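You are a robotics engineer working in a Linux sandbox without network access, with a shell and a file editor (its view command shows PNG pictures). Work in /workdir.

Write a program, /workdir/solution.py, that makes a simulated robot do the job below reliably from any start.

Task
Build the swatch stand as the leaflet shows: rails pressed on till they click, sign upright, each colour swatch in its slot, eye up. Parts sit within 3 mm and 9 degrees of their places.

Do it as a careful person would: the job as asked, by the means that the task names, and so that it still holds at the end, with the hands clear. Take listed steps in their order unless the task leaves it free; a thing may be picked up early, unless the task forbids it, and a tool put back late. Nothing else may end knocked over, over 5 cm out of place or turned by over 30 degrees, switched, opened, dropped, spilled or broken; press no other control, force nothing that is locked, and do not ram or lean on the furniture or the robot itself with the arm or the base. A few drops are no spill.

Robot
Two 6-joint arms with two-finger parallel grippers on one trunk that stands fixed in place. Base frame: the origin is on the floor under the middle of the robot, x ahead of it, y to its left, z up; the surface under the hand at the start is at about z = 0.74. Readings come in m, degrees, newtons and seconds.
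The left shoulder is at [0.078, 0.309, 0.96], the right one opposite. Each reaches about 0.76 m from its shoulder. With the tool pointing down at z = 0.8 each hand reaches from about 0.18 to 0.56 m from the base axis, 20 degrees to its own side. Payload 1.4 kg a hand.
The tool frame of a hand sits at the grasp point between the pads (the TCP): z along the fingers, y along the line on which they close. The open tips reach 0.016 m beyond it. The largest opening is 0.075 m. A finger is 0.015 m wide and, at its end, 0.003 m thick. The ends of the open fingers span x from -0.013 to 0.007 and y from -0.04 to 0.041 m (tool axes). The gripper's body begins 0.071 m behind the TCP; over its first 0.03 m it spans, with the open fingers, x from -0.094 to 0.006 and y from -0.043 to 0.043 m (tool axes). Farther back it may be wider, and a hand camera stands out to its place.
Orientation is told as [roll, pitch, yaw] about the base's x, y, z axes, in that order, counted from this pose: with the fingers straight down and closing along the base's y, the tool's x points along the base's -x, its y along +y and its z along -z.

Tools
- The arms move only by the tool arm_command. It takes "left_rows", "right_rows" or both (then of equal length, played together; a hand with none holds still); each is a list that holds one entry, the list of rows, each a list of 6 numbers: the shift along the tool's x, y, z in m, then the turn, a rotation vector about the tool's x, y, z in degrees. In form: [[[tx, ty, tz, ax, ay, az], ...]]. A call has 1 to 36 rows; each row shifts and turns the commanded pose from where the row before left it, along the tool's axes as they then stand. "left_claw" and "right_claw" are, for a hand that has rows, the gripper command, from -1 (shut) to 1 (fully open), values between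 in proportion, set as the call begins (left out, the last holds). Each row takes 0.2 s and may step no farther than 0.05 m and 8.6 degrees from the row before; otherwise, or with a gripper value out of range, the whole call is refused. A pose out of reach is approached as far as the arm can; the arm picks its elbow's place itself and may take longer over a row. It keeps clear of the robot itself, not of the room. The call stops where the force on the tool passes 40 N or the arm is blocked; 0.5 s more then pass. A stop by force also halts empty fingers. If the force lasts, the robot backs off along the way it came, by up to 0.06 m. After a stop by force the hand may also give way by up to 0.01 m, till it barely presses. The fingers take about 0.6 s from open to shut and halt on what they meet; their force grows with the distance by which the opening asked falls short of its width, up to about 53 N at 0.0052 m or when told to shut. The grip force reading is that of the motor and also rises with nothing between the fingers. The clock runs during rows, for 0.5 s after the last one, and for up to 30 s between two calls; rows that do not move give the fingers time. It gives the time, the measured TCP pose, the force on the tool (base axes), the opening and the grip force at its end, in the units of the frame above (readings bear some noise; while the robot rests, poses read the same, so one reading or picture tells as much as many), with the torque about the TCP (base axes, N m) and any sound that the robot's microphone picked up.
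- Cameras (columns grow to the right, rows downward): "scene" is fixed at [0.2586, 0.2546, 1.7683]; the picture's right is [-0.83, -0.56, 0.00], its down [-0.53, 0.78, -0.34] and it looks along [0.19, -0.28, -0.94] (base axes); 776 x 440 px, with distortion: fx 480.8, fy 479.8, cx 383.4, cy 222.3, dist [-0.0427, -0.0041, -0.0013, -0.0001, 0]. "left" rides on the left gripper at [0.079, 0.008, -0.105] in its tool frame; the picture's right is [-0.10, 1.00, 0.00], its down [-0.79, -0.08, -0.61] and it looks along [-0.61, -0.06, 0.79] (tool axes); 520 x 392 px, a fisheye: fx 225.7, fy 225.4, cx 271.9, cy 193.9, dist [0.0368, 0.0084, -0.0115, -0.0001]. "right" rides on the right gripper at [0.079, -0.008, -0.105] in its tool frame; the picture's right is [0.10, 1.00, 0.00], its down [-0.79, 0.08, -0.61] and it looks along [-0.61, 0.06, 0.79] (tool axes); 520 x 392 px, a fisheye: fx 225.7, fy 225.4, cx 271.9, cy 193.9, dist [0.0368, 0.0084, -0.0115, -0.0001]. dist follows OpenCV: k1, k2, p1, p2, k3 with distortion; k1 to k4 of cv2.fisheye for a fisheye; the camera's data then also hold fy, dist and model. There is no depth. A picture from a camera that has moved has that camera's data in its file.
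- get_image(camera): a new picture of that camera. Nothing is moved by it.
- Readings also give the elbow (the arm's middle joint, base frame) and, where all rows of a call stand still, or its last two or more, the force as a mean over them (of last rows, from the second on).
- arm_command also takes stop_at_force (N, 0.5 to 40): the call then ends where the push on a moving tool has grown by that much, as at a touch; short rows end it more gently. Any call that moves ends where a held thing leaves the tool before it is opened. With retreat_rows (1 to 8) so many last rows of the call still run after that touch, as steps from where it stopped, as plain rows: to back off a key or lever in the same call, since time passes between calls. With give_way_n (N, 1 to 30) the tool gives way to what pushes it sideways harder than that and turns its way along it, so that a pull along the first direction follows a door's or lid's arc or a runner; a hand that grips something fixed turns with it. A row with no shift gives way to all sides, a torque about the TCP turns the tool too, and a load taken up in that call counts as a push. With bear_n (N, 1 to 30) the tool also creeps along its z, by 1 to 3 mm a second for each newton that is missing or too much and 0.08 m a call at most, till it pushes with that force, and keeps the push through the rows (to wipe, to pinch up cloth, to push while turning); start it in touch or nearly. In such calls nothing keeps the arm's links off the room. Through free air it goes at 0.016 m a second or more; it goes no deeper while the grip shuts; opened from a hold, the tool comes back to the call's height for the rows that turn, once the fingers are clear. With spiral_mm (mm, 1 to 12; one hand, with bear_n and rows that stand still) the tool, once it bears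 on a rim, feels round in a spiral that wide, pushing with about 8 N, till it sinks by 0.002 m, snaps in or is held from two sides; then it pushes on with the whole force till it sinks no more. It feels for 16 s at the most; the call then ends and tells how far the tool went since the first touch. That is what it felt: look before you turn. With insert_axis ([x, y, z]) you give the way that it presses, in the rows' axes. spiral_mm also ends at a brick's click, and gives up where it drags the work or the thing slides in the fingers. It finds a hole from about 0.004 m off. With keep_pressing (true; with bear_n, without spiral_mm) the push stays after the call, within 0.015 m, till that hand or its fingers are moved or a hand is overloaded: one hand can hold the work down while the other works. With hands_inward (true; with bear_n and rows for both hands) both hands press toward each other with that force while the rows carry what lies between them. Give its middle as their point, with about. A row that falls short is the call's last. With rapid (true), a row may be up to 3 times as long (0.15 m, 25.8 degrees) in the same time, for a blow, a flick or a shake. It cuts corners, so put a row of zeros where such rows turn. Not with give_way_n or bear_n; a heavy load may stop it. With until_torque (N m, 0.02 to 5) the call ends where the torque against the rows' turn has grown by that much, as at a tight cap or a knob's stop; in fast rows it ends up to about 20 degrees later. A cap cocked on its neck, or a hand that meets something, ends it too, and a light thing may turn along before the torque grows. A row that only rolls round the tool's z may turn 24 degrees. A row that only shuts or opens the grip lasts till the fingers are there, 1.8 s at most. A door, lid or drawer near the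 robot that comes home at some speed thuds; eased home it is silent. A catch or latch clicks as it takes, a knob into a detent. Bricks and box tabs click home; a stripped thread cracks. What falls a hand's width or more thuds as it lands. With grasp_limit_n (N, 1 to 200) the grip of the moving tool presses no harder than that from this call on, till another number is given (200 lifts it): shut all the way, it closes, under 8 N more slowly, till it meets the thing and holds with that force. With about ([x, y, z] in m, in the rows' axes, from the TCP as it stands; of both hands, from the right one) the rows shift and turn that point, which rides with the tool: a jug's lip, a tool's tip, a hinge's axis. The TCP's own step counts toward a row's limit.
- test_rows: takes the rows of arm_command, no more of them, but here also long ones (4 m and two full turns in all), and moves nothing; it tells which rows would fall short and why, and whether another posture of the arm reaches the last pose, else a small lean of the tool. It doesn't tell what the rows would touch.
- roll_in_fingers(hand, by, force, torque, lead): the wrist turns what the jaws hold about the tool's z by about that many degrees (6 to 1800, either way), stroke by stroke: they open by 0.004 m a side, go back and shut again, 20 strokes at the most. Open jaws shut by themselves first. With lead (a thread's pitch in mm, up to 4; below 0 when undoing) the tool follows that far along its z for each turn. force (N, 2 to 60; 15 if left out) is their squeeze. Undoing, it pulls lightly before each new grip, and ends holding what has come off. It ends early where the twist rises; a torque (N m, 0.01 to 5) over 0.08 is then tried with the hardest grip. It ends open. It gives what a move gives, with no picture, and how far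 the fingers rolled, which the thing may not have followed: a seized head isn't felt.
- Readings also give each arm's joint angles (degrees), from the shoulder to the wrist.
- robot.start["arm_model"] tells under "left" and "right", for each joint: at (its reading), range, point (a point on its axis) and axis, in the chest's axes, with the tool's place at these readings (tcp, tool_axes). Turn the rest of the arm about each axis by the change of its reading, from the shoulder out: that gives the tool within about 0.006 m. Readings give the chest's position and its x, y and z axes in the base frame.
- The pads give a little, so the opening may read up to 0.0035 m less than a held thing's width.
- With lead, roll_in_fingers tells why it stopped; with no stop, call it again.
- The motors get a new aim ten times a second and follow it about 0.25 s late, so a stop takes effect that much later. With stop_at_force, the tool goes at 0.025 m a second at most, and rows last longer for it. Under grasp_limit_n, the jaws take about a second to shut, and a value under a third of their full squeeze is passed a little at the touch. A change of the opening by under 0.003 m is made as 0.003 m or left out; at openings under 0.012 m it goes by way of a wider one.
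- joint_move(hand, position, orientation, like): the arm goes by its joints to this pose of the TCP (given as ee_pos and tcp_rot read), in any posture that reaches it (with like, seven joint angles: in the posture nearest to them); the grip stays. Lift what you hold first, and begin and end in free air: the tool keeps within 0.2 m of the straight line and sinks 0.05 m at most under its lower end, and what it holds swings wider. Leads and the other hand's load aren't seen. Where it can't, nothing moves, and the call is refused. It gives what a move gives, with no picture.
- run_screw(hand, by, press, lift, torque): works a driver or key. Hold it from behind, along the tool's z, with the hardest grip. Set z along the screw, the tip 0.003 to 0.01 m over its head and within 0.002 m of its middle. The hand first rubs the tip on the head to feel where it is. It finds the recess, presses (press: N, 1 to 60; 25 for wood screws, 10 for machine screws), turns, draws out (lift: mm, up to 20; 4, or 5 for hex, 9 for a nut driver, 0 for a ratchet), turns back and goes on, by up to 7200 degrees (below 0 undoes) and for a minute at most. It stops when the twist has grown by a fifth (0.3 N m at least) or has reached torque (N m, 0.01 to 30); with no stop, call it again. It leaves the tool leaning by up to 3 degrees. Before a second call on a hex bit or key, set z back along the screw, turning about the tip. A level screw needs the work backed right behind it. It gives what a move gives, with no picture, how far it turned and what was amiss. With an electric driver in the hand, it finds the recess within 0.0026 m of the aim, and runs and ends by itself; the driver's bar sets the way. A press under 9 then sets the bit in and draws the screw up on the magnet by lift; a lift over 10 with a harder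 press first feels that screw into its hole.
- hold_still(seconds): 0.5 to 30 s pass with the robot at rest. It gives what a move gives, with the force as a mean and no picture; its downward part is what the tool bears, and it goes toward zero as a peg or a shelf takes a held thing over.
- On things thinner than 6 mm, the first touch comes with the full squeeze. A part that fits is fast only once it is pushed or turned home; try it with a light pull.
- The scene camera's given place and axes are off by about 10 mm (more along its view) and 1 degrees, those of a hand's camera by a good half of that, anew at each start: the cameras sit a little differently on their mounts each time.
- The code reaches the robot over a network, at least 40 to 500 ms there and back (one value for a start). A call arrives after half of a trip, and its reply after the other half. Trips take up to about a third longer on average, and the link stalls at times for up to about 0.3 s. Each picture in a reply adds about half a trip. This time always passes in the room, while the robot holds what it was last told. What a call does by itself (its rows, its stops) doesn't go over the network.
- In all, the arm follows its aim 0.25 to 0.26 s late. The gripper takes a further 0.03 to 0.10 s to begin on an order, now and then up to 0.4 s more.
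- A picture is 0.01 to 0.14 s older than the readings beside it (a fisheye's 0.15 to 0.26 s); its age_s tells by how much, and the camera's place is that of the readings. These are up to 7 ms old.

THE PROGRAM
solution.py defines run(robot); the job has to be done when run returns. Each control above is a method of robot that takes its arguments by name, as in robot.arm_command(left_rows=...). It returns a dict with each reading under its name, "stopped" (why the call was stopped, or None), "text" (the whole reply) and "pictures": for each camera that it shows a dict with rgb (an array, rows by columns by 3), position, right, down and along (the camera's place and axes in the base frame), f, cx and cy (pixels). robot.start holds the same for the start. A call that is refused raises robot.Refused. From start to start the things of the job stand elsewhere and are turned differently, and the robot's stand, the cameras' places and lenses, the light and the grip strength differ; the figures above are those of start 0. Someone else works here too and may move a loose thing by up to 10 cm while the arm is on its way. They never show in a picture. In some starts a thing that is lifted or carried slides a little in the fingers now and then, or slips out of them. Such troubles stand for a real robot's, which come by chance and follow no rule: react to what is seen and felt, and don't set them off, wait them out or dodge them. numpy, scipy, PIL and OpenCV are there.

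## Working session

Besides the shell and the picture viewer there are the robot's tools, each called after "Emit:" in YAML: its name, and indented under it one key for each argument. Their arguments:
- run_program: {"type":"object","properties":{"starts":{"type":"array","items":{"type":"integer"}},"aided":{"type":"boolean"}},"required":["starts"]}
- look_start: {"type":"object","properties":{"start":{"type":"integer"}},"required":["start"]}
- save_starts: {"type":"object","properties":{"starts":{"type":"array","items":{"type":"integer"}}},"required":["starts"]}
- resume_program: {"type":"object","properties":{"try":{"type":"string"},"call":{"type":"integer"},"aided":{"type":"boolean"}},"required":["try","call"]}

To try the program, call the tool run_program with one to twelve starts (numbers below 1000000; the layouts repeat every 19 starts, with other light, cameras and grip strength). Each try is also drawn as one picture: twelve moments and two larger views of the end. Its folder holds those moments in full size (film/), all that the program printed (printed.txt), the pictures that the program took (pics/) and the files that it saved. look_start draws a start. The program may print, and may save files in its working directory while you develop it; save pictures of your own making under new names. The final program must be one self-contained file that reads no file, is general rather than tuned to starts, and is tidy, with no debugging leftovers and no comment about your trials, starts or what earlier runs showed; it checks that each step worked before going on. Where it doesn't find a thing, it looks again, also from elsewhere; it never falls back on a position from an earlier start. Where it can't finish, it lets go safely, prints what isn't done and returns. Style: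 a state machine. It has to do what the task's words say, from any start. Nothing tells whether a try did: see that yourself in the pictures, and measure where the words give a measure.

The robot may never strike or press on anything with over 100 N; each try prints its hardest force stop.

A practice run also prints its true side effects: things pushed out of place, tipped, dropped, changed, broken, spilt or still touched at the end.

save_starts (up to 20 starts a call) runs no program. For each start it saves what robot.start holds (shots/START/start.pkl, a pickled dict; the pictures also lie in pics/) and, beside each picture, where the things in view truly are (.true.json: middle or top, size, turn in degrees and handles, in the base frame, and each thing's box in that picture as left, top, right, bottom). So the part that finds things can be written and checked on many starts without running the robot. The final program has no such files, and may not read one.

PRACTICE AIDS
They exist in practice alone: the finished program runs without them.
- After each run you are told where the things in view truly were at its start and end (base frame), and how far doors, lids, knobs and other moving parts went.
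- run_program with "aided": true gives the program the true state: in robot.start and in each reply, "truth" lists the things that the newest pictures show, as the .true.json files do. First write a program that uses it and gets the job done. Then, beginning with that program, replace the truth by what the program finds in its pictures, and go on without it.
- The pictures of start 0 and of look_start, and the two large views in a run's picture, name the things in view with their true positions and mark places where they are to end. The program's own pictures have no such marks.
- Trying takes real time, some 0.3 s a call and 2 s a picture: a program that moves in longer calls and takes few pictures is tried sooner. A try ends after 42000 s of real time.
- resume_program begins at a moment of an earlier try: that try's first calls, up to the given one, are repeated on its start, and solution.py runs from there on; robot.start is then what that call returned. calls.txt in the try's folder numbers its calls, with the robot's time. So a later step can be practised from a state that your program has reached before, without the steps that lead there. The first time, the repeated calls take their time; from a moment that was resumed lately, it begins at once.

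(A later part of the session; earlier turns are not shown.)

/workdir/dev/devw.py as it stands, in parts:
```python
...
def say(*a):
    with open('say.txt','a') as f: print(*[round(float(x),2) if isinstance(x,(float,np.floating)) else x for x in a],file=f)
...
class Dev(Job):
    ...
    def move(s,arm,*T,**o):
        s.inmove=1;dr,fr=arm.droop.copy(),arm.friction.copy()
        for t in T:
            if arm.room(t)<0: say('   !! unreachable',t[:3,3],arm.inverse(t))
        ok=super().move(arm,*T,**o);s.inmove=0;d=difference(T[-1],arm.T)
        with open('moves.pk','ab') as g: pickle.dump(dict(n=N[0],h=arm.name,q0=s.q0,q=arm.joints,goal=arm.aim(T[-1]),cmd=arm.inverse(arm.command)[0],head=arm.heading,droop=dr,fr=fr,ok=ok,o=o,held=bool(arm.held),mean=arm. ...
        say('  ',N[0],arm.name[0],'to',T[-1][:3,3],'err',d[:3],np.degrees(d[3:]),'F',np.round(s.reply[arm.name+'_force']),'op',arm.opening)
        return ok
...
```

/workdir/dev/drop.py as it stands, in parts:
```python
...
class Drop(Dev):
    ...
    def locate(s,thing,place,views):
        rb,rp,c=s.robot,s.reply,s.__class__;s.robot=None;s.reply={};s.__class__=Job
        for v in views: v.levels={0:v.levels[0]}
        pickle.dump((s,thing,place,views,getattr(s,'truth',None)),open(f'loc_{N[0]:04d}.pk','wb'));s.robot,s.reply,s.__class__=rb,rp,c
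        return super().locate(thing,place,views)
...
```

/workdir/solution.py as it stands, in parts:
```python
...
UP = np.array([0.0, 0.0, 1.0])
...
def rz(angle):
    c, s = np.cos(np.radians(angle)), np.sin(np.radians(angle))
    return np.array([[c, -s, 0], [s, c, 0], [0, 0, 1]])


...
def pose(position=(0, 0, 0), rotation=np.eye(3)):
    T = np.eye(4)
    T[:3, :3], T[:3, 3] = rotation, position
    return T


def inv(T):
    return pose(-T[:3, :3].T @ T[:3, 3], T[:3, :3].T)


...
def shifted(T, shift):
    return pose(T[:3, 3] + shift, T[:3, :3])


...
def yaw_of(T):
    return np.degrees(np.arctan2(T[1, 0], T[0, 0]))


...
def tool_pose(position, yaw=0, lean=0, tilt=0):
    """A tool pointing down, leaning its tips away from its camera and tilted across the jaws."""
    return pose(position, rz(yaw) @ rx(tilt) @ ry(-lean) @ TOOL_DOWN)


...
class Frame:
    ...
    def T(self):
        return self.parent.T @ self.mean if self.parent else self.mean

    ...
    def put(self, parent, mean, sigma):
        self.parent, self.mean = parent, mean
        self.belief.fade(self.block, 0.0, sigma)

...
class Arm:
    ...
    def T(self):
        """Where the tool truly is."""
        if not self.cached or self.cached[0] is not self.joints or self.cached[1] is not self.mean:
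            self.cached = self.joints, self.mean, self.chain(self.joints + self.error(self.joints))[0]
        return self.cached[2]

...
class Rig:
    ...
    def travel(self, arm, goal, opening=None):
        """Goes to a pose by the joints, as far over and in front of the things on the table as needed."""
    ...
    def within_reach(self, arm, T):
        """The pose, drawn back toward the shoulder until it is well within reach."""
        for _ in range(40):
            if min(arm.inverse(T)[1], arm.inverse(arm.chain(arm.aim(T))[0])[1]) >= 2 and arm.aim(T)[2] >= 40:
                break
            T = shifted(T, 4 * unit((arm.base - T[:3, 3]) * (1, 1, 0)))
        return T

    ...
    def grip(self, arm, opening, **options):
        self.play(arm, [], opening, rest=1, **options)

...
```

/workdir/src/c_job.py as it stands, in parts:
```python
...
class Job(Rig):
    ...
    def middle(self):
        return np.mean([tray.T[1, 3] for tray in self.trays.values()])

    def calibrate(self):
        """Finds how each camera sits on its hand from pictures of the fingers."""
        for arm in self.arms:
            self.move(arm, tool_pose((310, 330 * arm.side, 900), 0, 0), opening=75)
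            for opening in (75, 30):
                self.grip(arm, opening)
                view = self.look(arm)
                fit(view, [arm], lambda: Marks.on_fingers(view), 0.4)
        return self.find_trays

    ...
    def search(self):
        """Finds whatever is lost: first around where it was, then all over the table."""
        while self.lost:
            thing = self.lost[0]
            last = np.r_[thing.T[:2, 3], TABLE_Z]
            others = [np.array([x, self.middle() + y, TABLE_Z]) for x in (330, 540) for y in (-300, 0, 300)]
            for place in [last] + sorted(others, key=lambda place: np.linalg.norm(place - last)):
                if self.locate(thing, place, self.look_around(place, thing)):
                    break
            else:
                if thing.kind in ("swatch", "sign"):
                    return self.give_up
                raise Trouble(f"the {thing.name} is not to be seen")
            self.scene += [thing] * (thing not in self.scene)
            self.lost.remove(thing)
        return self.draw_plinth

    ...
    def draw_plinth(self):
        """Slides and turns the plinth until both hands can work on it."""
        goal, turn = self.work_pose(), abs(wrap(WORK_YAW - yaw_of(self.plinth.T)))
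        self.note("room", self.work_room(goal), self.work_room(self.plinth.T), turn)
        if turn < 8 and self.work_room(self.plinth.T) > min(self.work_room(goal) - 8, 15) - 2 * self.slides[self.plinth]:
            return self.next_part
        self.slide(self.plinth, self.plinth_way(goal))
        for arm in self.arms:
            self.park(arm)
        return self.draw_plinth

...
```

View /workdir/v/b.png

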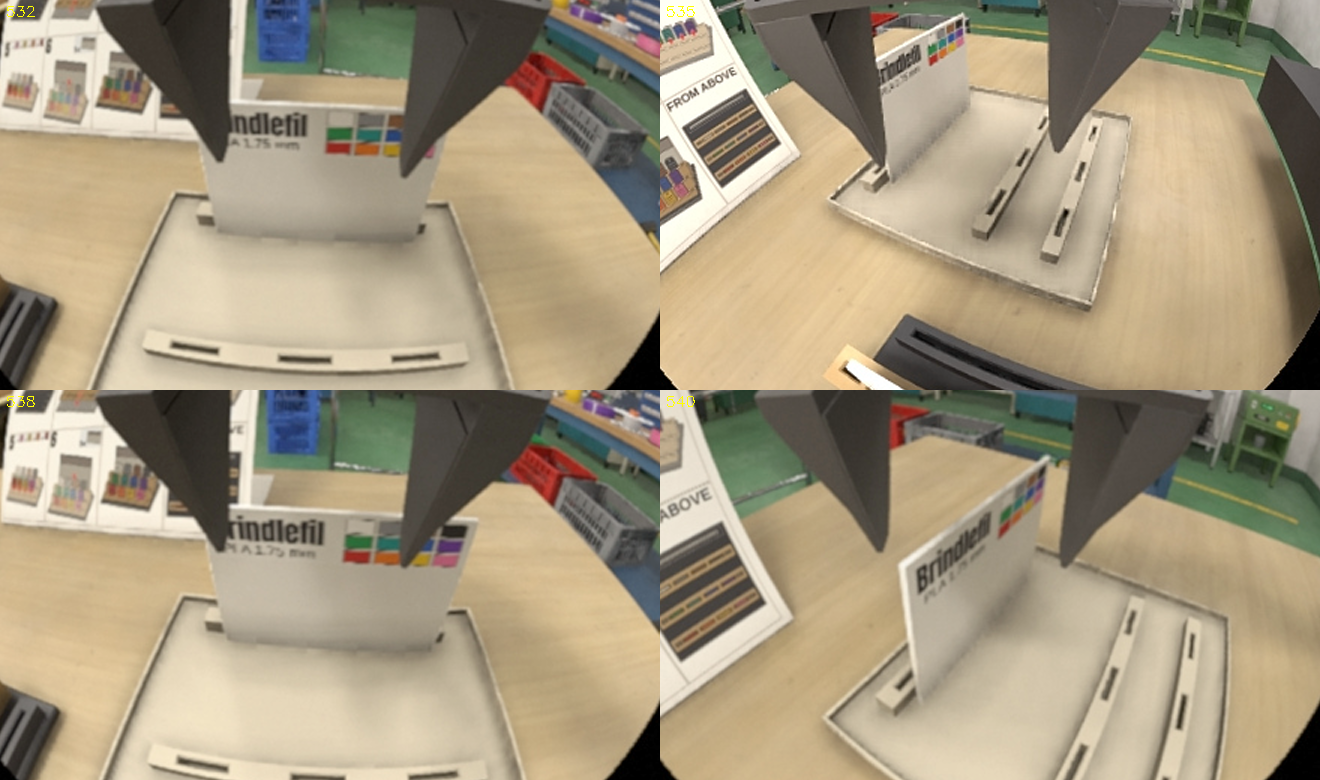

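View /workdir/v/a.png

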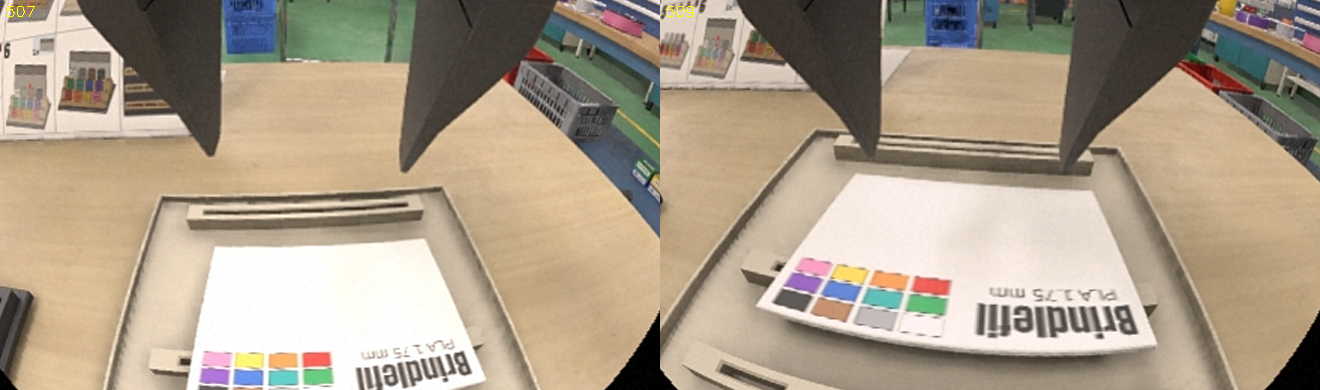

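View /workdir/v/a.png

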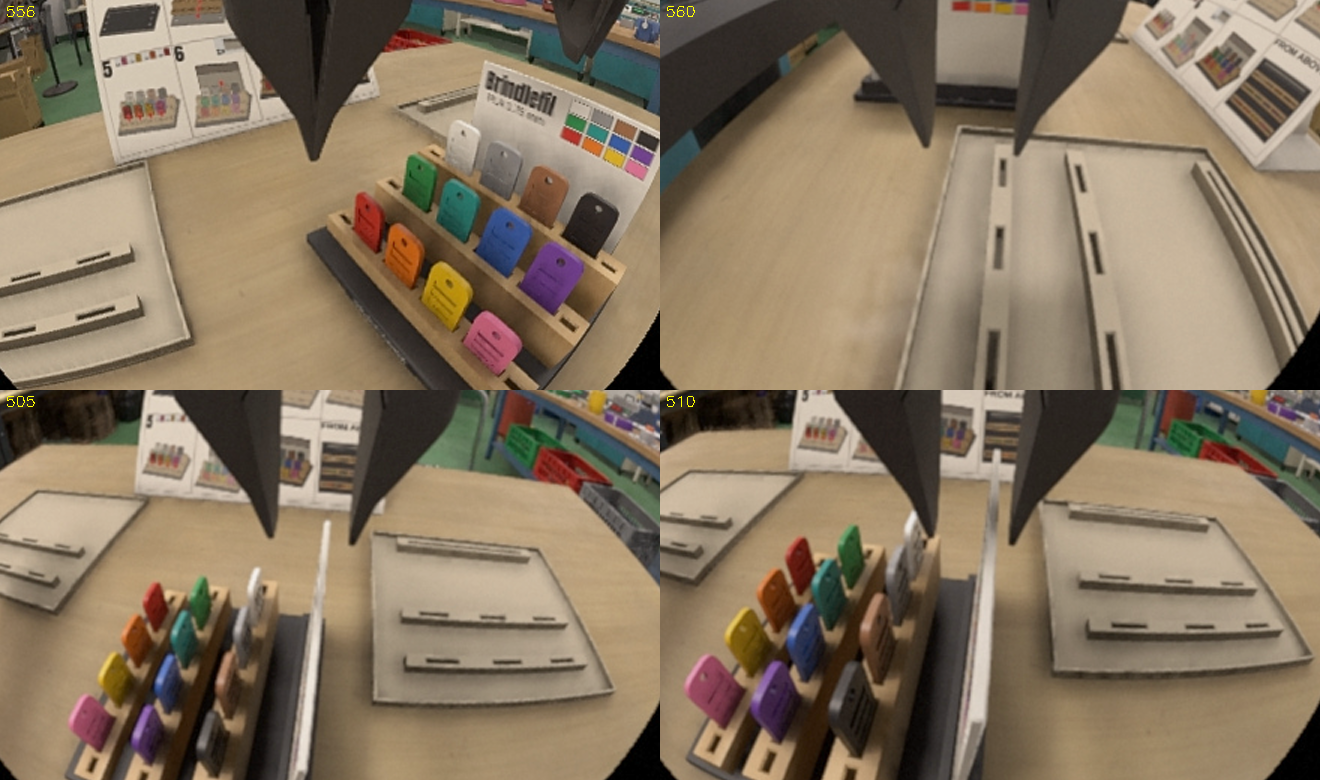

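```bash
cd /workdir; sed -i 's/(420, 0, 900), (480, 0, 960)/(420, 0, 900), (480, 0, 965)/' src/c_job.py; cat dev/stub.sh; cat > dev/sdrop.py <<'E'
"""practice of the sign's recovery: empties the right tray, then lets the sign go several times"""
from devw import *
import devw,c_job
QUICK=True;DROPS=3;LIMIT=3
class Drop(Dev):
    def setup(s):
        if not hasattr(s,'rng'):
            s.num=int(os.getcwd().split('start')[-1]);s.rng=np.random.default_rng(s.num);s.left=DROPS;s.fuse=None;s.home=None
    def step(s,state):
        s.setup();s.state=state.__name__
        if QUICK and s.state=='calibrate': k=s.num%4;c_job.TRAY_VIEWS=c_job.TRAY_VIEWS[k:]+c_job.TRAY_VIEWS[:k]
        if QUICK and s.state=='draw_plinth' and s.home is None:
            s.todo=[p for p in s.todo if p.T[1,3]<s.middle() and p in s.scene]
        if s.state=='draw_plinth' and s.home is None: s.home=s.sign.parent,s.sign.mean
        if s.troubles>LIMIT and s.todo and s.todo[0] is s.sign and not s.sign.parent: say('  # FAILED');return s.finish if s.state!='finish' else None
        if QUICK and s.state=='next_part' and s.todo and s.todo[0] is not s.sign and s.todo[0].parent in s.arms:
            p=s.todo.pop(0);a=p.parent;s.travel(a,tool_pose((250,560*a.side,900),70*a.side,10));a.held=None;s.scene.remove(p);p.put(None,pose((0,-2000,0)),np.zeros(6));s.grip(a,60)
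            return s.next_part
        if s.state=='lift' and s.todo[0] is s.sign and s.left==DROPS: s.arm_fuse()
        if s.state=='carry' and s.todo[0] is s.sign and s.left<DROPS and s.fuse is None:
            say('  # RECOVERED',s.arm.name,inv(s.sign.mean)[:3,3]);s.troubles=0
            if s.left:
                a=s.arm;T=shifted(s.home[0].T@s.home[1],(-10,0,45))@inv(s.sign.mean)
                if (T[1,0]<0)!=(a.side<0): T=shifted(s.home[0].T@s.home[1]@pose(rotation=rz(180)),(-10,0,45))@inv(s.sign.mean)
                s.travel(a,s.within_reach(a,T));s.arm_fuse(6);s.move(a,s.within_reach(a,shifted(a.T,20*UP)),rest=1)
        return super().step(state)
    def arm_fuse(s,skip=0):
        s.fuse=int(s.rng.integers(11,15) if s.rng.random()<.5 else s.rng.integers(15,30))-(10 if skip else 0);s.left-=1
    def play(s,arm,commands,opening=None,rest=3,**o):
        if arm.held is s.sign and getattr(s,'fuse',None) is not None and opening is None:
            left=s.fuse;s.fuse-=len(commands)
            if s.fuse<=0:
                s.fuse=None
                super().play(arm,commands[:left],rest=0);say('  # DROP',s.state,s.sign.T[:3,3],yaw_of(s.sign.T))
                super().play(arm,commands[left:left+2],arm.grip_width+4,rest=1);super().play(arm,[],0,rest=3)
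                return super().play(arm,[],rest=1)
        return super().play(arm,commands,opening,rest,**o)
    def locate(s,thing,place,views):
        rb,rp,c=s.robot,s.reply,s.__class__;s.robot=None;s.reply={};s.__class__=Job
        for v in views: v.levels={0:v.levels[0]}
        pickle.dump((s,thing,place,views,getattr(s,'truth',None)),open(f'loc_{N[0]:04d}.pk','wb'));s.robot,s.reply,s.__class__=rb,rp,c
        return super().locate(thing,place,views)
def run(robot): devw.run(robot,Drop)
E
sed 's/devw/sdrop/g' dev/stub.sh > dev/stub2.sh; sh dev/stub2.sh; cat solution.py
```

```text
printf "import sys;sys.path.insert(0,'/workdir/dev')\nfrom devw import run\n" > /workdir/solution.py
import sys;sys.path.insert(0,'/workdir/dev')
from sdrop import run
```

Emit:
run_program:
  starts: [400,401,402,403,404,405,406,407,408,409,410,411]
  aided: true

```text
start 400: the program ran to its end; ended at 2864 s after 758 calls; force stops 0; side effects: none; picture: runs/048_start400/film.png
truly, at the start (base frame, m): swatch stand plinth middle [0.467, 0.039, 0.753], turned -179.0 degrees; colour swatch middle [0.435, -0.321, 0.769], turned -91.0 degrees; colour swatch middle [0.506, 0.422, 0.769], turned -93.0 degrees; colour swatch middle [0.499, 0.282, 0.769], turned -93.0 degrees; colour swatch middle [0.498, -0.182, 0.769], turned -91.0 degrees; colour swatch middle [0.438, -0.181, 0.769], turned -91.0 degrees; colour swatch middle [0.503, 0.352, 0.769], turned -93.0 degrees; colour swatch middle [0.443, 0.355, 0.769], turned -93.0 degrees; colour swatch middle [0.446, 0.425, 0.769], turned -93.0 degrees; colour swatch middle [0.496, -0.252, 0.769], turned -91.0 degrees; colour swatch middle [0.439, 0.285, 0.769], turned -93.0 degrees; colour swatch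 middle [0.436, -0.251, 0.769], turned -91.0 degrees; colour swatch middle [0.495, -0.322, 0.769], turned -91.0 degrees; header sign middle [0.621, -0.255, 0.808], turned -91.0 degrees; low rail middle [0.563, 0.349, 0.752], turned -93.0 degrees; middle rail middle [0.556, -0.253, 0.76], turned -91.0 degrees
truly, at the end (base frame, m): swatch stand plinth middle [0.361, 0.011, 0.753], turned -176.0 degrees; colour swatch middle [0.433, -0.286, 0.769], turned -92.0 degrees; colour swatch middle [0.506, 0.422, 0.769], turned -93.0 degrees; colour swatch middle [0.499, 0.282, 0.769], turned -93.0 degrees; colour swatch middle [0.25, 0.511, 0.742], turned -20.0 degrees; colour swatch middle [0.437, -0.146, 0.769], turned -92.0 degrees; colour swatch middle [0.503, 0.352, 0.769], turned -93.0 degrees; colour swatch middle [0.443, 0.355, 0.769], turned -93.0 degrees; colour swatch middle [0.446, 0.425, 0.769], turned -93.0 degrees; colour swatch middle [0.495, -0.218, 0.769], turned -92.0 degrees; colour swatch middle [0.439, 0.285, 0.769], turned -93.0 degrees; colour swatch middle [0.435, -0.216, 0.769], turned -92.0 degrees; colour swatch middle [0.493, -0.288, 0.769], turned -92.0 degrees; header sign middle [0.367, -0.067, 0.817], turned 4.0 degrees; low rail middle [0.563, 0.349, 0.752], turned -93.0 degrees; middle rail middle [0.271, -0.554, 0.756], turned 112.0 degrees
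Not done: white swatch, brown swatch, black swatch, green swatch, red swatch

start 401: the program ran to its end; ended at 1938 s after 544 calls; force stops 0; side effects: sw tray r is still touched; sw sign is still touched; picture: runs/048_start401/film.png
truly, at the start (base frame, m): swatch stand plinth middle [0.478, 0.052, 0.753], turned -177.0 degrees; colour swatch middle [0.435, -0.325, 0.769], turned -90.0 degrees; colour swatch middle [0.495, 0.425, 0.769], turned -90.0 degrees; colour swatch middle [0.495, 0.285, 0.769], turned -90.0 degrees; colour swatch middle [0.495, -0.185, 0.769], turned -90.0 degrees; colour swatch middle [0.435, -0.185, 0.769], turned -90.0 degrees; colour swatch middle [0.495, 0.355, 0.769], turned -90.0 degrees; colour swatch middle [0.435, 0.355, 0.769], turned -90.0 degrees; colour swatch middle [0.435, 0.425, 0.769], turned -90.0 degrees; colour swatch middle [0.495, -0.255, 0.769], turned -90.0 degrees; colour swatch middle [0.435, 0.285, 0.769], turned -90.0 degrees; colour swatch middle [0.435, -0.255, 0.769], turned -90.0 degrees; colour swatch middle [0.495, -0.325, 0.769], turned -90.0 degrees; header sign middle [0.62, -0.255, 0.808], turned -90.0 degrees; low rail middle [0.555, 0.355, 0.752], turned -90.0 degrees; middle rail middle [0.555, -0.255, 0.76], turned -90.0 degrees
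truly, at the end (base frame, m): swatch stand plinth middle [0.361, 0.005, 0.753], turned -177.0 degrees; colour swatch middle [0.339, -0.309, 0.769], turned -92.0 degrees; colour swatch middle [0.495, 0.425, 0.769], turned -90.0 degrees; colour swatch middle [0.495, 0.285, 0.769], turned -90.0 degrees; colour swatch middle [0.344, -0.169, 0.769], turned -92.0 degrees; colour swatch middle [0.495, 0.355, 0.769], turned -90.0 degrees; colour swatch middle [0.435, 0.355, 0.769], turned -90.0 degrees; colour swatch middle [0.435, 0.425, 0.769], turned -90.0 degrees; colour swatch middle [0.401, -0.241, 0.769], turned -92.0 degrees; colour swatch middle [0.435, 0.285, 0.769], turned -90.0 degrees; colour swatch middle [0.341, -0.239, 0.769], turned -92.0 degrees; colour swatch middle [0.399, -0.311, 0.769], turned -92.0 degrees; header sign middle [0.571, -0.239, 0.753], turned -92.0 degrees; low rail middle [0.555, 0.355, 0.752], turned -90.0 degrees; middle rail middle [0.267, -0.555, 0.756], turned 111.0 degrees; high rail middle [0.615, 0.355, 0.768], turned -90.0 degrees
Not done: white swatch, brown swatch, black swatch, green swatch, red swatch, sign

start 402: the program ran to its end; ended at 2104 s after 604 calls; force stops 0; side effects: none; picture: runs/048_start402/film.png
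truly, at the start (base frame, m): swatch stand plinth middle [0.523, 0.069, 0.753], turned 37.0 degrees; colour swatch middle [0.435, -0.325, 0.769], turned -90.0 degrees; colour swatch middle [0.495, 0.425, 0.769], turned -90.0 degrees; colour swatch middle [0.495, 0.285, 0.769], turned -90.0 degrees; colour swatch middle [0.495, -0.185, 0.769], turned -90.0 degrees; colour swatch middle [0.435, -0.185, 0.769], turned -90.0 degrees; colour swatch middle [0.495, 0.355, 0.769], turned -90.0 degrees; colour swatch middle [0.435, 0.355, 0.769], turned -90.0 degrees; colour swatch middle [0.435, 0.425, 0.769], turned -90.0 degrees; colour swatch middle [0.495, -0.255, 0.769], turned -90.0 degrees; colour swatch middle [0.435, 0.285, 0.769], turned -90.0 degrees; colour swatch middle [0.435, -0.255, 0.769], turned -90.0 degrees; colour swatch middle [0.495, -0.325, 0.769], turned -90.0 degrees; header sign middle [0.62, -0.255, 0.808], turned -90.0 degrees; low rail middle [0.513, 0.376, 0.752], turned 90.0 degrees; middle rail middle [0.555, -0.255, 0.76], turned -90.0 degrees
truly, at the end (base frame, m): swatch stand plinth middle [0.35, 0.025, 0.753], turned 179.0 degrees; colour swatch middle [0.429, -0.322, 0.769], turned -90.0 degrees; colour swatch middle [0.495, 0.425, 0.769], turned -90.0 degrees; colour swatch middle [0.495, 0.285, 0.769], turned -90.0 degrees; colour swatch middle [0.19, 0.407, 0.755], turned -111.0 degrees; colour swatch middle [0.428, -0.182, 0.769], turned -90.0 degrees; colour swatch middle [0.495, 0.355, 0.769], turned -90.0 degrees; colour swatch middle [0.435, 0.355, 0.769], turned -90.0 degrees; colour swatch middle [0.435, 0.425, 0.769], turned -90.0 degrees; colour swatch middle [0.489, -0.251, 0.769], turned -90.0 degrees; colour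 swatch middle [0.435, 0.285, 0.769], turned -90.0 degrees; colour swatch middle [0.429, -0.252, 0.769], turned -90.0 degrees; colour swatch middle [0.489, -0.321, 0.769], turned -90.0 degrees; header sign middle [0.348, -0.052, 0.817], turned 179.0 degrees; low rail middle [0.513, 0.376, 0.752], turned 90.0 degrees; middle rail middle [0.26, -0.554, 0.756], turned 110.0 degrees
Not done: white swatch, brown swatch, black swatch, green swatch, red swatch

start 403: the program ran to its end; ended at 2145 s after 599 calls; force stops 0; side effects: none; picture: runs/048_start403/film.png
truly, at the start (base frame, m): swatch stand plinth middle [0.569, 0.092, 0.753], turned 69.0 degrees; colour swatch middle [0.485, -0.275, 0.769], turned -90.0 degrees; colour swatch middle [0.562, 0.453, 0.769], turned -90.0 degrees; colour swatch middle [0.563, 0.313, 0.769], turned -90.0 degrees; colour swatch middle [0.545, -0.135, 0.769], turned -90.0 degrees; colour swatch middle [0.485, -0.135, 0.769], turned -90.0 degrees; colour swatch middle [0.563, 0.383, 0.769], turned -90.0 degrees; colour swatch middle [0.503, 0.382, 0.769], turned -90.0 degrees; colour swatch middle [0.502, 0.452, 0.769], turned -90.0 degrees; colour swatch middle [0.545, -0.205, 0.769], turned -90.0 degrees; colour swatch middle [0.503, 0.312, 0.769], turned -90.0 degrees; colour swatch middle [0.485, -0.205, 0.769], turned -90.0 degrees; colour swatch middle [0.545, -0.275, 0.769], turned -90.0 degrees; header sign middle [0.67, -0.205, 0.808], turned -90.0 degrees; low rail middle [0.623, 0.383, 0.752], turned -90.0 degrees; middle rail middle [0.615, -0.215, 0.755], turned 77.0 degrees
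truly, at the end (base frame, m): 
Not done: white swatch, brown swatch, black swatch, green swatch, red swatch, pink swatch

start 404: the program ran to its end; ended at 2044 s after 582 calls; force stops 0; side effects: none; picture: runs/048_start404/film.png
truly, at the start (base frame, m): swatch stand plinth middle [0.537, 0.028, 0.753], turned 101.0 degrees; colour swatch middle [0.435, -0.325, 0.769], turned -90.0 degrees; colour swatch middle [0.502, 0.432, 0.769], turned -89.0 degrees; colour swatch middle [0.504, 0.292, 0.769], turned -89.0 degrees; colour swatch middle [0.495, -0.185, 0.769], turned -90.0 degrees; colour swatch middle [0.435, -0.185, 0.769], turned -90.0 degrees; colour swatch middle [0.503, 0.362, 0.769], turned -89.0 degrees; colour swatch middle [0.443, 0.361, 0.769], turned -89.0 degrees; colour swatch middle [0.442, 0.431, 0.769], turned -89.0 degrees; colour swatch middle [0.495, -0.255, 0.769], turned -90.0 degrees; colour swatch middle [0.444, 0.291, 0.769], turned -89.0 degrees; colour swatch middle [0.435, -0.255, 0.769], turned -90.0 degrees; colour swatch middle [0.495, -0.325, 0.769], turned -90.0 degrees; header sign middle [0.62, -0.255, 0.808], turned -90.0 degrees; low rail middle [0.563, 0.363, 0.752], turned -89.0 degrees; middle rail middle [0.555, -0.255, 0.76], turned -90.0 degrees
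truly, at the end (base frame, m): swatch stand plinth middle [0.351, 0.024, 0.753], turned -180.0 degrees; colour swatch middle [0.43, -0.324, 0.769], turned -89.0 degrees; colour swatch middle [0.502, 0.432, 0.769], turned -89.0 degrees; colour swatch middle [0.504, 0.292, 0.769], turned -89.0 degrees; colour swatch middle [0.202, 0.425, 0.755], turned -109.0 degrees; colour swatch middle [0.429, -0.184, 0.769], turned -89.0 degrees; colour swatch middle [0.503, 0.362, 0.769], turned -89.0 degrees; colour swatch middle [0.443, 0.361, 0.769], turned -89.0 degrees; colour swatch middle [0.442, 0.431, 0.769], turned -89.0 degrees; colour swatch middle [0.49, -0.253, 0.769], turned -89.0 degrees; colour swatch middle [0.444, 0.291, 0.769], turned -89.0 degrees; colour swatch middle [0.43, -0.254, 0.769], turned -89.0 degrees; colour swatch middle [0.491, -0.323, 0.769], turned -89.0 degrees; header sign middle [0.352, -0.054, 0.817], turned 0.0 degrees; low rail middle [0.563, 0.363, 0.752], turned -89.0 degrees; middle rail middle [0.275, -0.548, 0.756], turned 109.0 degrees
Not done: white swatch, brown swatch, black swatch, green swatch, red swatch

start 405: the program ran to its end; ended at 2165 s after 553 calls; force stops 0; side effects: none; picture: runs/048_start405/film.png
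truly, at the start (base frame, m): swatch stand plinth middle [0.466, 0.036, 0.753], turned -174.0 degrees; colour swatch middle [0.438, -0.326, 0.769], turned -93.0 degrees; colour swatch middle [0.495, 0.425, 0.769], turned -90.0 degrees; colour swatch middle [0.495, 0.285, 0.769], turned -90.0 degrees; colour swatch middle [0.507, -0.19, 0.769], turned -93.0 degrees; colour swatch middle [0.447, -0.186, 0.769], turned -93.0 degrees; colour swatch middle [0.495, 0.355, 0.769], turned -90.0 degrees; colour swatch middle [0.435, 0.355, 0.769], turned -90.0 degrees; colour swatch middle [0.435, 0.425, 0.769], turned -90.0 degrees; colour swatch middle [0.502, -0.26, 0.769], turned -93.0 degrees; colour swatch middle [0.435, 0.285, 0.769], turned -90.0 degrees; colour swatch middle [0.442, -0.256, 0.769], turned -93.0 degrees; colour swatch middle [0.498, -0.33, 0.769], turned -93.0 degrees; header sign middle [0.627, -0.267, 0.808], turned -93.0 degrees; low rail middle [0.555, 0.355, 0.752], turned -90.0 degrees; middle rail middle [0.562, -0.263, 0.76], turned -93.0 degrees
truly, at the end (base frame, m): swatch stand plinth middle [0.356, 0.01, 0.753], turned -177.0 degrees; colour swatch middle [0.366, -0.329, 0.769], turned -94.0 degrees; colour swatch middle [0.495, 0.425, 0.769], turned -90.0 degrees; colour swatch middle [0.495, 0.285, 0.769], turned -90.0 degrees; colour swatch middle [0.434, -0.193, 0.769], turned -94.0 degrees; colour swatch middle [0.375, -0.19, 0.769], turned -94.0 degrees; colour swatch middle [0.495, 0.355, 0.769], turned -90.0 degrees; colour swatch middle [0.435, 0.355, 0.769], turned -90.0 degrees; colour swatch middle [0.435, 0.425, 0.769], turned -90.0 degrees; colour swatch middle [0.429, -0.263, 0.769], turned -94.0 degrees; colour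 swatch middle [0.435, 0.285, 0.769], turned -90.0 degrees; colour swatch middle [0.371, -0.259, 0.769], turned -94.0 degrees; colour swatch middle [0.425, -0.333, 0.769], turned -94.0 degrees; header sign middle [0.46, -0.271, 0.778], turned -94.0 degrees; low rail middle [0.555, 0.355, 0.752], turned -90.0 degrees; middle rail middle [0.262, -0.55, 0.756], turned 113.0 degrees
Not done: white swatch, brown swatch, black swatch, green swatch, red swatch, pink swatch, sign

start 406: the program ran to its end; ended at 2172 s after 608 calls; force stops 0; side effects: none; picture: runs/048_start406/film.png
truly, at the start (base frame, m): swatch stand plinth middle [0.542, 0.029, 0.753], turned -104.0 degrees; colour swatch middle [0.485, -0.325, 0.769], turned -90.0 degrees; colour swatch middle [0.545, 0.405, 0.769], turned -87.0 degrees; colour swatch middle [0.553, 0.265, 0.769], turned -87.0 degrees; colour swatch middle [0.545, -0.185, 0.769], turned -90.0 degrees; colour swatch middle [0.485, -0.185, 0.769], turned -90.0 degrees; colour swatch middle [0.549, 0.335, 0.769], turned -87.0 degrees; colour swatch middle [0.489, 0.331, 0.769], turned -87.0 degrees; colour swatch middle [0.485, 0.401, 0.769], turned -87.0 degrees; colour swatch middle [0.545, -0.255, 0.769], turned -90.0 degrees; colour swatch middle [0.494, 0.261, 0.769], turned -87.0 degrees; colour swatch middle [0.485, -0.255, 0.769], turned -90.0 degrees; colour swatch middle [0.545, -0.325, 0.769], turned -90.0 degrees; header sign middle [0.67, -0.255, 0.808], turned -90.0 degrees; low rail middle [0.609, 0.339, 0.752], turned -87.0 degrees; middle rail middle [0.605, -0.255, 0.76], turned -90.0 degrees
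truly, at the end (base frame, m): swatch stand plinth middle [0.349, -0.005, 0.753], turned 179.0 degrees; colour swatch middle [0.371, -0.323, 0.769], turned -90.0 degrees; colour swatch middle [0.545, 0.405, 0.769], turned -87.0 degrees; colour swatch middle [0.553, 0.265, 0.769], turned -87.0 degrees; colour swatch middle [0.432, -0.184, 0.769], turned -90.0 degrees; colour swatch middle [0.372, -0.183, 0.769], turned -90.0 degrees; colour swatch middle [0.549, 0.335, 0.769], turned -87.0 degrees; colour swatch middle [0.489, 0.331, 0.769], turned -87.0 degrees; colour swatch middle [0.485, 0.401, 0.769], turned -87.0 degrees; colour swatch middle [0.431, -0.252, 0.769], turned -90.0 degrees; colour swatch middle [0.494, 0.261, 0.769], turned -87.0 degrees; colour swatch middle [0.372, -0.253, 0.769], turned -90.0 degrees; colour swatch middle [0.432, -0.323, 0.769], turned -90.0 degrees; header sign middle [0.353, -0.04, 0.765], turned -85.0 degrees; low rail middle [0.609, 0.339, 0.752], turned -87.0 degrees; middle rail middle [0.296, -0.558, 0.751], turned 98.0 degrees
Not done: white swatch, brown swatch, black swatch, green swatch, red swatch, pink swatch, sign

start 407: the program ran to its end; ended at 2037 s after 558 calls; force stops 0; side effects: none; picture: runs/048_start407/film.png
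truly, at the start (base frame, m): swatch stand plinth middle [0.547, 0.051, 0.753], turned -179.0 degrees; colour swatch middle [0.485, -0.325, 0.769], turned -90.0 degrees; colour swatch middle [0.551, 0.41, 0.769], turned -93.0 degrees; colour swatch middle [0.545, 0.27, 0.769], turned -93.0 degrees; colour swatch middle [0.545, -0.185, 0.769], turned -90.0 degrees; colour swatch middle [0.485, -0.185, 0.769], turned -90.0 degrees; colour swatch middle [0.548, 0.34, 0.769], turned -93.0 degrees; colour swatch middle [0.488, 0.343, 0.769], turned -93.0 degrees; colour swatch middle [0.491, 0.413, 0.769], turned -93.0 degrees; colour swatch middle [0.545, -0.255, 0.769], turned -90.0 degrees; colour swatch middle [0.485, 0.273, 0.769], turned -93.0 degrees; colour swatch middle [0.485, -0.255, 0.769], turned -90.0 degrees; colour swatch middle [0.545, -0.325, 0.769], turned -90.0 degrees; header sign middle [0.67, -0.255, 0.808], turned -90.0 degrees; low rail middle [0.608, 0.337, 0.752], turned -93.0 degrees; middle rail middle [0.578, -0.245, 0.755], turned 88.0 degrees
truly, at the end (base frame, m): 
Not done: white swatch, brown swatch, black swatch, green swatch, red swatch, pink swatch, sign

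start 408: the program ran to its end; ended at 2173 s after 589 calls; force stops 0; side effects: none; picture: runs/048_start408/film.png
truly, at the start (base frame, m): swatch stand plinth middle [0.545, -0.062, 0.753], turned -175.0 degrees; colour swatch middle [0.485, -0.425, 0.769], turned -90.0 degrees; colour swatch middle [0.548, 0.303, 0.769], turned -86.0 degrees; colour swatch middle [0.557, 0.164, 0.769], turned -86.0 degrees; colour swatch middle [0.545, -0.285, 0.769], turned -90.0 degrees; colour swatch middle [0.485, -0.285, 0.769], turned -90.0 degrees; colour swatch middle [0.552, 0.234, 0.769], turned -86.0 degrees; colour swatch middle [0.493, 0.23, 0.769], turned -86.0 degrees; colour swatch middle [0.488, 0.3, 0.769], turned -86.0 degrees; colour swatch middle [0.545, -0.355, 0.769], turned -90.0 degrees; colour swatch middle [0.497, 0.16, 0.769], turned -86.0 degrees; colour swatch middle [0.485, -0.355, 0.769], turned -90.0 degrees; colour swatch middle [0.545, -0.425, 0.769], turned -90.0 degrees; header sign middle [0.67, -0.355, 0.808], turned -90.0 degrees; low rail middle [0.605, 0.23, 0.752], turned 99.0 degrees; middle rail middle [0.605, -0.355, 0.76], turned -90.0 degrees
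truly, at the end (base frame, m): swatch stand plinth middle [0.36, -0.024, 0.753], turned -180.0 degrees; colour swatch middle [0.399, -0.396, 0.769], turned -91.0 degrees; colour swatch middle [0.548, 0.303, 0.769], turned -86.0 degrees; colour swatch middle [0.463, -0.257, 0.769], turned -91.0 degrees; colour swatch middle [0.404, -0.256, 0.769], turned -91.0 degrees; colour swatch middle [0.552, 0.234, 0.769], turned -86.0 degrees; colour swatch middle [0.493, 0.23, 0.769], turned -86.0 degrees; colour swatch middle [0.488, 0.3, 0.769], turned -86.0 degrees; colour swatch middle [0.461, -0.327, 0.769], turned -91.0 degrees; colour swatch middle [0.497, 0.16, 0.769], turned -86.0 degrees; colour swatch middle [0.401, -0.326, 0.769], turned -91.0 degrees; colour swatch middle [0.459, -0.397, 0.769], turned -91.0 degrees; header sign middle [0.623, -0.333, 0.755], turned -96.0 degrees; low rail middle [0.605, 0.23, 0.752], turned 99.0 degrees; middle rail middle [0.254, -0.551, 0.751], turned -74.0 degrees; high rail middle [0.672, 0.241, 0.768], turned -86.0 degrees
Not done: white swatch, brown swatch, black swatch, green swatch, red swatch, pink swatch, sign

start 409: the program ran to its end; ended at 1949 s after 565 calls; force stops 0; side effects: none; picture: runs/048_start409/film.png
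truly, at the start (base frame, m): swatch stand plinth middle [0.488, 0.06, 0.753], turned 24.0 degrees; colour swatch middle [0.435, -0.325, 0.769], turned -90.0 degrees; colour swatch middle [0.495, 0.425, 0.769], turned -90.0 degrees; colour swatch middle [0.495, 0.285, 0.769], turned -90.0 degrees; colour swatch middle [0.495, -0.185, 0.769], turned -90.0 degrees; colour swatch middle [0.435, -0.185, 0.769], turned -90.0 degrees; colour swatch middle [0.495, 0.355, 0.769], turned -90.0 degrees; colour swatch middle [0.435, 0.355, 0.769], turned -90.0 degrees; colour swatch middle [0.435, 0.425, 0.769], turned -90.0 degrees; colour swatch middle [0.495, -0.255, 0.769], turned -90.0 degrees; colour swatch middle [0.435, 0.285, 0.769], turned -90.0 degrees; colour swatch middle [0.435, -0.255, 0.769], turned -90.0 degrees; colour swatch middle [0.495, -0.325, 0.769], turned -90.0 degrees; header sign middle [0.62, -0.255, 0.808], turned -90.0 degrees; low rail middle [0.555, 0.355, 0.752], turned -90.0 degrees; middle rail middle [0.555, -0.255, 0.76], turned -90.0 degrees
truly, at the end (base frame, m): swatch stand plinth middle [0.351, 0.015, 0.753], turned -178.0 degrees; colour swatch middle [0.426, -0.323, 0.769], turned -90.0 degrees; colour swatch middle [0.495, 0.425, 0.769], turned -90.0 degrees; colour swatch middle [0.495, 0.285, 0.769], turned -90.0 degrees; colour swatch middle [0.426, -0.183, 0.769], turned -90.0 degrees; colour swatch middle [0.495, 0.355, 0.769], turned -90.0 degrees; colour swatch middle [0.435, 0.355, 0.769], turned -90.0 degrees; colour swatch middle [0.435, 0.425, 0.769], turned -90.0 degrees; colour swatch middle [0.486, -0.253, 0.769], turned -90.0 degrees; colour swatch middle [0.435, 0.285, 0.769], turned -90.0 degrees; colour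 swatch middle [0.426, -0.253, 0.769], turned -90.0 degrees; colour swatch middle [0.486, -0.323, 0.769], turned -90.0 degrees; header sign middle [0.354, -0.063, 0.817], turned 2.0 degrees; low rail middle [0.555, 0.355, 0.752], turned -90.0 degrees; middle rail middle [0.268, -0.549, 0.756], turned 111.0 degrees; high rail middle [0.615, 0.355, 0.768], turned -90.0 degrees
Not done: white swatch, brown swatch, black swatch, green swatch, red swatch

start 410: the program ran to its end; ended at 2154 s after 565 calls; force stops 0; side effects: none; picture: runs/048_start410/film.png
truly, at the start (base frame, m): swatch stand plinth middle [0.47, 0.087, 0.753], turned 171.0 degrees; colour swatch middle [0.435, -0.325, 0.769], turned -90.0 degrees; colour swatch middle [0.495, 0.425, 0.769], turned -90.0 degrees; colour swatch middle [0.495, 0.285, 0.769], turned -90.0 degrees; colour swatch middle [0.495, -0.185, 0.769], turned -90.0 degrees; colour swatch middle [0.435, -0.185, 0.769], turned -90.0 degrees; colour swatch middle [0.495, 0.355, 0.769], turned -90.0 degrees; colour swatch middle [0.435, 0.355, 0.769], turned -90.0 degrees; colour swatch middle [0.435, 0.425, 0.769], turned -90.0 degrees; colour swatch middle [0.495, -0.255, 0.769], turned -90.0 degrees; colour swatch middle [0.435, 0.285, 0.769], turned -90.0 degrees; colour swatch middle [0.435, -0.255, 0.769], turned -90.0 degrees; colour swatch middle [0.495, -0.325, 0.769], turned -90.0 degrees; header sign middle [0.62, -0.255, 0.808], turned -90.0 degrees; low rail middle [0.563, 0.358, 0.752], turned 83.0 degrees; middle rail middle [0.532, -0.276, 0.755], turned -94.0 degrees
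truly, at the end (base frame, m): swatch stand plinth middle [0.361, 0.021, 0.753], turned -175.0 degrees; colour swatch middle [0.341, -0.28, 0.769], turned -85.0 degrees; colour swatch middle [0.495, 0.425, 0.769], turned -90.0 degrees; colour swatch middle [0.495, 0.285, 0.769], turned -90.0 degrees; colour swatch middle [0.233, 0.494, 0.755], turned -19.0 degrees; colour swatch middle [0.33, -0.141, 0.769], turned -85.0 degrees; colour swatch middle [0.495, 0.355, 0.769], turned -90.0 degrees; colour swatch middle [0.435, 0.355, 0.769], turned -90.0 degrees; colour swatch middle [0.435, 0.425, 0.769], turned -90.0 degrees; colour swatch middle [0.394, -0.198, 0.773], turned -85.0 degrees; colour swatch middle [0.435, 0.285, 0.769], turned -90.0 degrees; colour swatch middle [0.336, -0.211, 0.769], turned -85.0 degrees; colour swatch middle [0.4, -0.268, 0.772], turned -85.0 degrees; header sign middle [0.211, -0.154, 0.749], turned 84.0 degrees; low rail middle [0.563, 0.358, 0.752], turned 83.0 degrees; middle rail middle [0.24, -0.496, 0.751], turned 108.0 degrees
Not done: white swatch, brown swatch, black swatch, green swatch, red swatch, sign

start 411: the program ran to its end; ended at 2011 s after 570 calls; force stops 0; side effects: none; picture: runs/048_start411/film.png
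truly, at the start (base frame, m): swatch stand plinth middle [0.521, -0.056, 0.753], turned -30.0 degrees; colour swatch middle [0.485, -0.425, 0.769], turned -90.0 degrees; colour swatch middle [0.545, 0.325, 0.769], turned -90.0 degrees; colour swatch middle [0.545, 0.185, 0.769], turned -90.0 degrees; colour swatch middle [0.545, -0.285, 0.769], turned -90.0 degrees; colour swatch middle [0.485, -0.285, 0.769], turned -90.0 degrees; colour swatch middle [0.545, 0.255, 0.769], turned -90.0 degrees; colour swatch middle [0.485, 0.255, 0.769], turned -90.0 degrees; colour swatch middle [0.485, 0.325, 0.769], turned -90.0 degrees; colour swatch middle [0.545, -0.355, 0.769], turned -90.0 degrees; colour swatch middle [0.485, 0.185, 0.769], turned -90.0 degrees; colour swatch middle [0.485, -0.355, 0.769], turned -90.0 degrees; colour swatch middle [0.545, -0.425, 0.769], turned -90.0 degrees; header sign middle [0.67, -0.355, 0.808], turned -90.0 degrees; low rail middle [0.605, 0.255, 0.752], turned -90.0 degrees; middle rail middle [0.613, -0.364, 0.755], turned 73.0 degrees
truly, at the end (base frame, m): swatch stand plinth middle [0.356, -0.026, 0.753], turned 178.0 degrees; colour swatch middle [0.369, -0.424, 0.769], turned -90.0 degrees; colour swatch middle [0.545, 0.325, 0.769], turned -90.0 degrees; colour swatch middle [0.545, 0.185, 0.769], turned -90.0 degrees; colour swatch middle [0.428, -0.284, 0.769], turned -90.0 degrees; colour swatch middle [0.369, -0.284, 0.769], turned -90.0 degrees; colour swatch middle [0.545, 0.255, 0.769], turned -90.0 degrees; colour swatch middle [0.485, 0.255, 0.769], turned -90.0 degrees; colour swatch middle [0.485, 0.325, 0.769], turned -90.0 degrees; colour swatch middle [0.428, -0.354, 0.769], turned -90.0 degrees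; colour swatch middle [0.485, 0.185, 0.769], turned -90.0 degrees; colour swatch middle [0.369, -0.354, 0.769], turned -90.0 degrees; colour swatch middle [0.428, -0.424, 0.769], turned -90.0 degrees; header sign middle [0.468, -0.353, 0.776], turned -90.0 degrees; low rail middle [0.605, 0.255, 0.752], turned -90.0 degrees; middle rail middle [0.23, -0.513, 0.751], turned 127.0 degrees
Not done: white swatch, brown swatch, black swatch, green swatch, red swatch, pink swatch, sign
```

```bash
cd /workdir; cp v/solution_046.py solution.py; for s in 400 401 402 403; do echo "=== $s"; grep -n "TROUBLE\|DROP\|RECOVERED\|FAILED\|# scoop\|# over\|nudged\|located sign\|Traceback" runs/048_start$s/say.txt | cut -c1-120 | awk -F: '{t=$2; if (t!=p) print; p=t}' | awk '!/swatch|no way to take the [a-r]/ || n++<3' | head -34; done
```

```text
=== 400
106:  # TROUBLE there is no way to take the white swatch
319:  # TROUBLE there is no way to take the brown swatch
623:  # TROUBLE there is no way to take the black swatch
1121:  # DROP lift [ 443.4 -271.6  804.8] -92.88
1122:  # TROUBLE the sign slipped out of the fingers
1141:  # located sign 0.9 [ 433.  -263.5  763.2] 82.63 [ 1.  -0.1 -0.2]
1154:  # scoop 90 28.89 left 14.0 [  0.    8.2   0.   20.   24.    1.6 742. ]
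1174:  # over [15, 0, 11, -28, 10, 10]
1199:  # RECOVERED right [  0.3   0.5 125.6]
1203:  # DROP carry [ 409.  -245.6  811. ] -111.62
1204:  # TROUBLE the sign slipped out of the fingers
1223:  # located sign 0.91 [ 408.9 -253.3  768. ] 84.13 [ 1.  -0.1 -0.2]
1236:  # scoop 90 39.91 left 28.0 [-30.    8.2   0.   20.   48.    2.3 748.9]
1237:  # scoop 180 9.54 left 20.0 [ 30.   16.  180.   20.  -12.    3.3   9.1]
1255:  # TROUBLE the sign has moved
1284:  # scoop 90 16.03 left 20.0 [-30.   16.    0.   20.   20.    1.8 741.8]
1285:  # scoop -90 15.58 right 20.0 [  0.   13.4   0.   20.  -24.    2.4  10.3]
1305:  # over [0, 15, -28, 11, 10, 10]
1334:  # RECOVERED left [  7.4  -1.2 122. ]
1336:  # DROP carry [ 344.7 -135.5  788.8] 86.74
1337:  # TROUBLE the sign slipped out of the fingers
1356:  # located sign 0.89 [ 330.8 -131.9  765.7] 79.45 [ 1.  -0.2 -0. ]
1369:  # scoop 90 19.9 left 28.0 [-30.   12.1   0.   20.   24.    2.2 755.4]
1370:  # scoop -90 19.7 right 20.0 [  0.   12.1   0.   20.  -28.    2.1  20.1]
1383:  # TROUBLE the sign is not where it was
1401:  # located sign 0.9 [ 327.6 -127.6  766.2] 77.35 [ 1.  -0.2 -0. ]
1416:  # TROUBLE the sign has moved
1432:  # scoop -90 23.05 right 20.0 [  0.   12.1   0.    5.  -28.    1.8  14.6]
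1458:  # over [0, 15, -28, 11, -14, -14]
1488:  # RECOVERED left [  1.8  -0.2 127.4]
1498:  # TROUBLE the plinth has moved
1507:  # RECOVERED left [  1.8  -0.2 127.4]
1607:  # TROUBLE the sign's corner does not find the slot
1616:  # RECOVERED left [  0.2   0.4 119.4]
=== 401
109:  # TROUBLE there is no way to take the white swatch
309:  # TROUBLE there is no way to take the brown swatch
547:  # TROUBLE there is no way to take the black swatch
994:  # DROP carry [ 472.3 -230.9  804.9] -99.9
995:  # TROUBLE the sign slipped out of the fingers
1014:  # located sign 0.89 [ 459.7 -208.5  766.9] 89.58 [ 1.  -0.  -0.2]
1027:  # scoop 90 18.07 left 20.0 [-30.   13.4   0.   20.   24.    2.4 749.1]
1055:  # over [15, 0, 11, -28, 10, 10]
1080:  # RECOVERED right [ -2.4  -1.1 125.7]
1082:  # DROP carry [ 478.5 -241.7  795.7] 88.65
1083:  # TROUBLE the sign slipped out of the fingers
1102:  # located sign 0.88 [ 457.6 -238.   768.3] 87.65 [ 1.  -0.  -0.2]
1115:  # scoop -90 55.86 right 14.0 [ 30.    8.2   0.   20.  -36.    0.2 740.9]
1116:  # scoop 180 11.59 left 20.0 [ 30.   16.  180.   20.  -16.    3.   11.4]
1138:  # TROUBLE the sign is not between the fingers
1156:  # located sign 0.84 [ 488.  -218.1  765.9] 88.65 [ 1.  -0.  -0.2]
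1168:  # scoop 90 16.59 left 20.0 [  0.   13.4   0.   20.   24.    2.4 742.6]
1187:  # TROUBLE the sign is not between the fingers
1205:  # located sign 0.86 [ 494.3 -240.7  765.3] 89.06 [ 1.  -0.  -0.2]
1219:  # scoop 90 12.99 left 20.0 [  0.   16.    0.   20.   20.    2.  742.3]
1236:  # TROUBLE the sign is not where it was
1237:  # FAILED
=== 402
131:  # TROUBLE there is no way to take the white swatch
383:  # TROUBLE there is no way to take the brown swatch
485:  # TROUBLE there is no way to take the black swatch
997:  # DROP lift [ 486.9 -242.3  795.2] -91.34
998:  # TROUBLE the sign slipped out of the fingers
1017:  # located sign 0.83 [ 488.4 -244.5  751.1] 88.74 [-0.   0.1  1. ]
1022:  # scoop 0 0.38 right 20.0 [  0.   16.    0.   20.    0.    8.  861.5]
1040:  # TROUBLE the sign has moved
1049:  # scoop 0 0.57 right 20.0 [  0.   16.    0.   20.    0.    8.  858.4]
1056:  # TROUBLE the sign is not where it was
1073:  # located sign 0.69 [ 488.6 -245.5  751.3] 88.35 [-0.   0.1  1. ]
1078:  # scoop 0 0.4 right 20.0 [  0.   16.    0.   20.    0.    8.  861.8]
1098:  # RECOVERED right [ -2.5   0.  125.4]
1100:  # DROP carry [ 476.8 -239.9  804.9] 88.75
1101:  # TROUBLE the sign slipped out of the fingers
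1120:  # located sign 0.78 [ 472.8 -247.   744.2] 90.08 [ 0. -0.  1.]
1125:  # scoop 0 0.22 right 20.0 [  0.   16.    0.   20.    0.    8.  855.2]
1145:  # RECOVERED right [ -2.6   0.  126.8]
1147:  # DROP carry [ 475.2 -239.7  807.4] 88.78
1148:  # TROUBLE the sign slipped out of the fingers
1167:  # located sign 0.78 [ 475.9 -237.9  744.4] 89.03 [ 0. -0.  1.]
1172:  # scoop 0 0.16 right 20.0 [  0.   16.    0.   20.    0.    8.  855.5]
1195:  # RECOVERED right [ -2.    0.  127.8]
=== 403
130:  # TROUBLE there is no way to take the white swatch
356:  # TROUBLE there is no way to take the brown swatch
541:  # TROUBLE there is no way to take the black swatch
1158:  # DROP lift [ 532.2 -208.6  795.5] -89.69
1159:  # TROUBLE the sign slipped out of the fingers
1178:  # located sign 0.86 [ 532.6 -208.4  743.6] 90.59 [-0. -0.  1.]
1183:  # scoop 0 1.21 right 20.0 [  0.   16.    0.   20.    0.    8.  854.6]
1205:  # RECOVERED right [ -1.7  -0.  125.7]
1207:  # DROP carry [ 529.4 -204.5  801.3] 90.75
1208:  # TROUBLE the sign slipped out of the fingers
1227:  # located sign 0.84 [ 530.7 -204.3  743.4] 91.03 [-0. -0.  1.]
1232:  # scoop 0 1.2 right 20.0 [  0.   16.    0.   20.    0.    8.  854.4]
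1253:  # RECOVERED right [ -1.7  -0.  126.2]
1255:  # DROP carry [ 531.4 -204.2  809.5] 90.84
1256:  # TROUBLE the sign slipped out of the fingers
1275:  # located sign 0.9 [ 522.6 -205.   745.4] 90.11 [-0.9 -0.   0.5]
1288:  # scoop 0 0.0 left 20.0 [  0.   16.  180.   20.    0.    8.   21.9]
1308:  # RECOVERED left [  1.5   0.  126.9]
```

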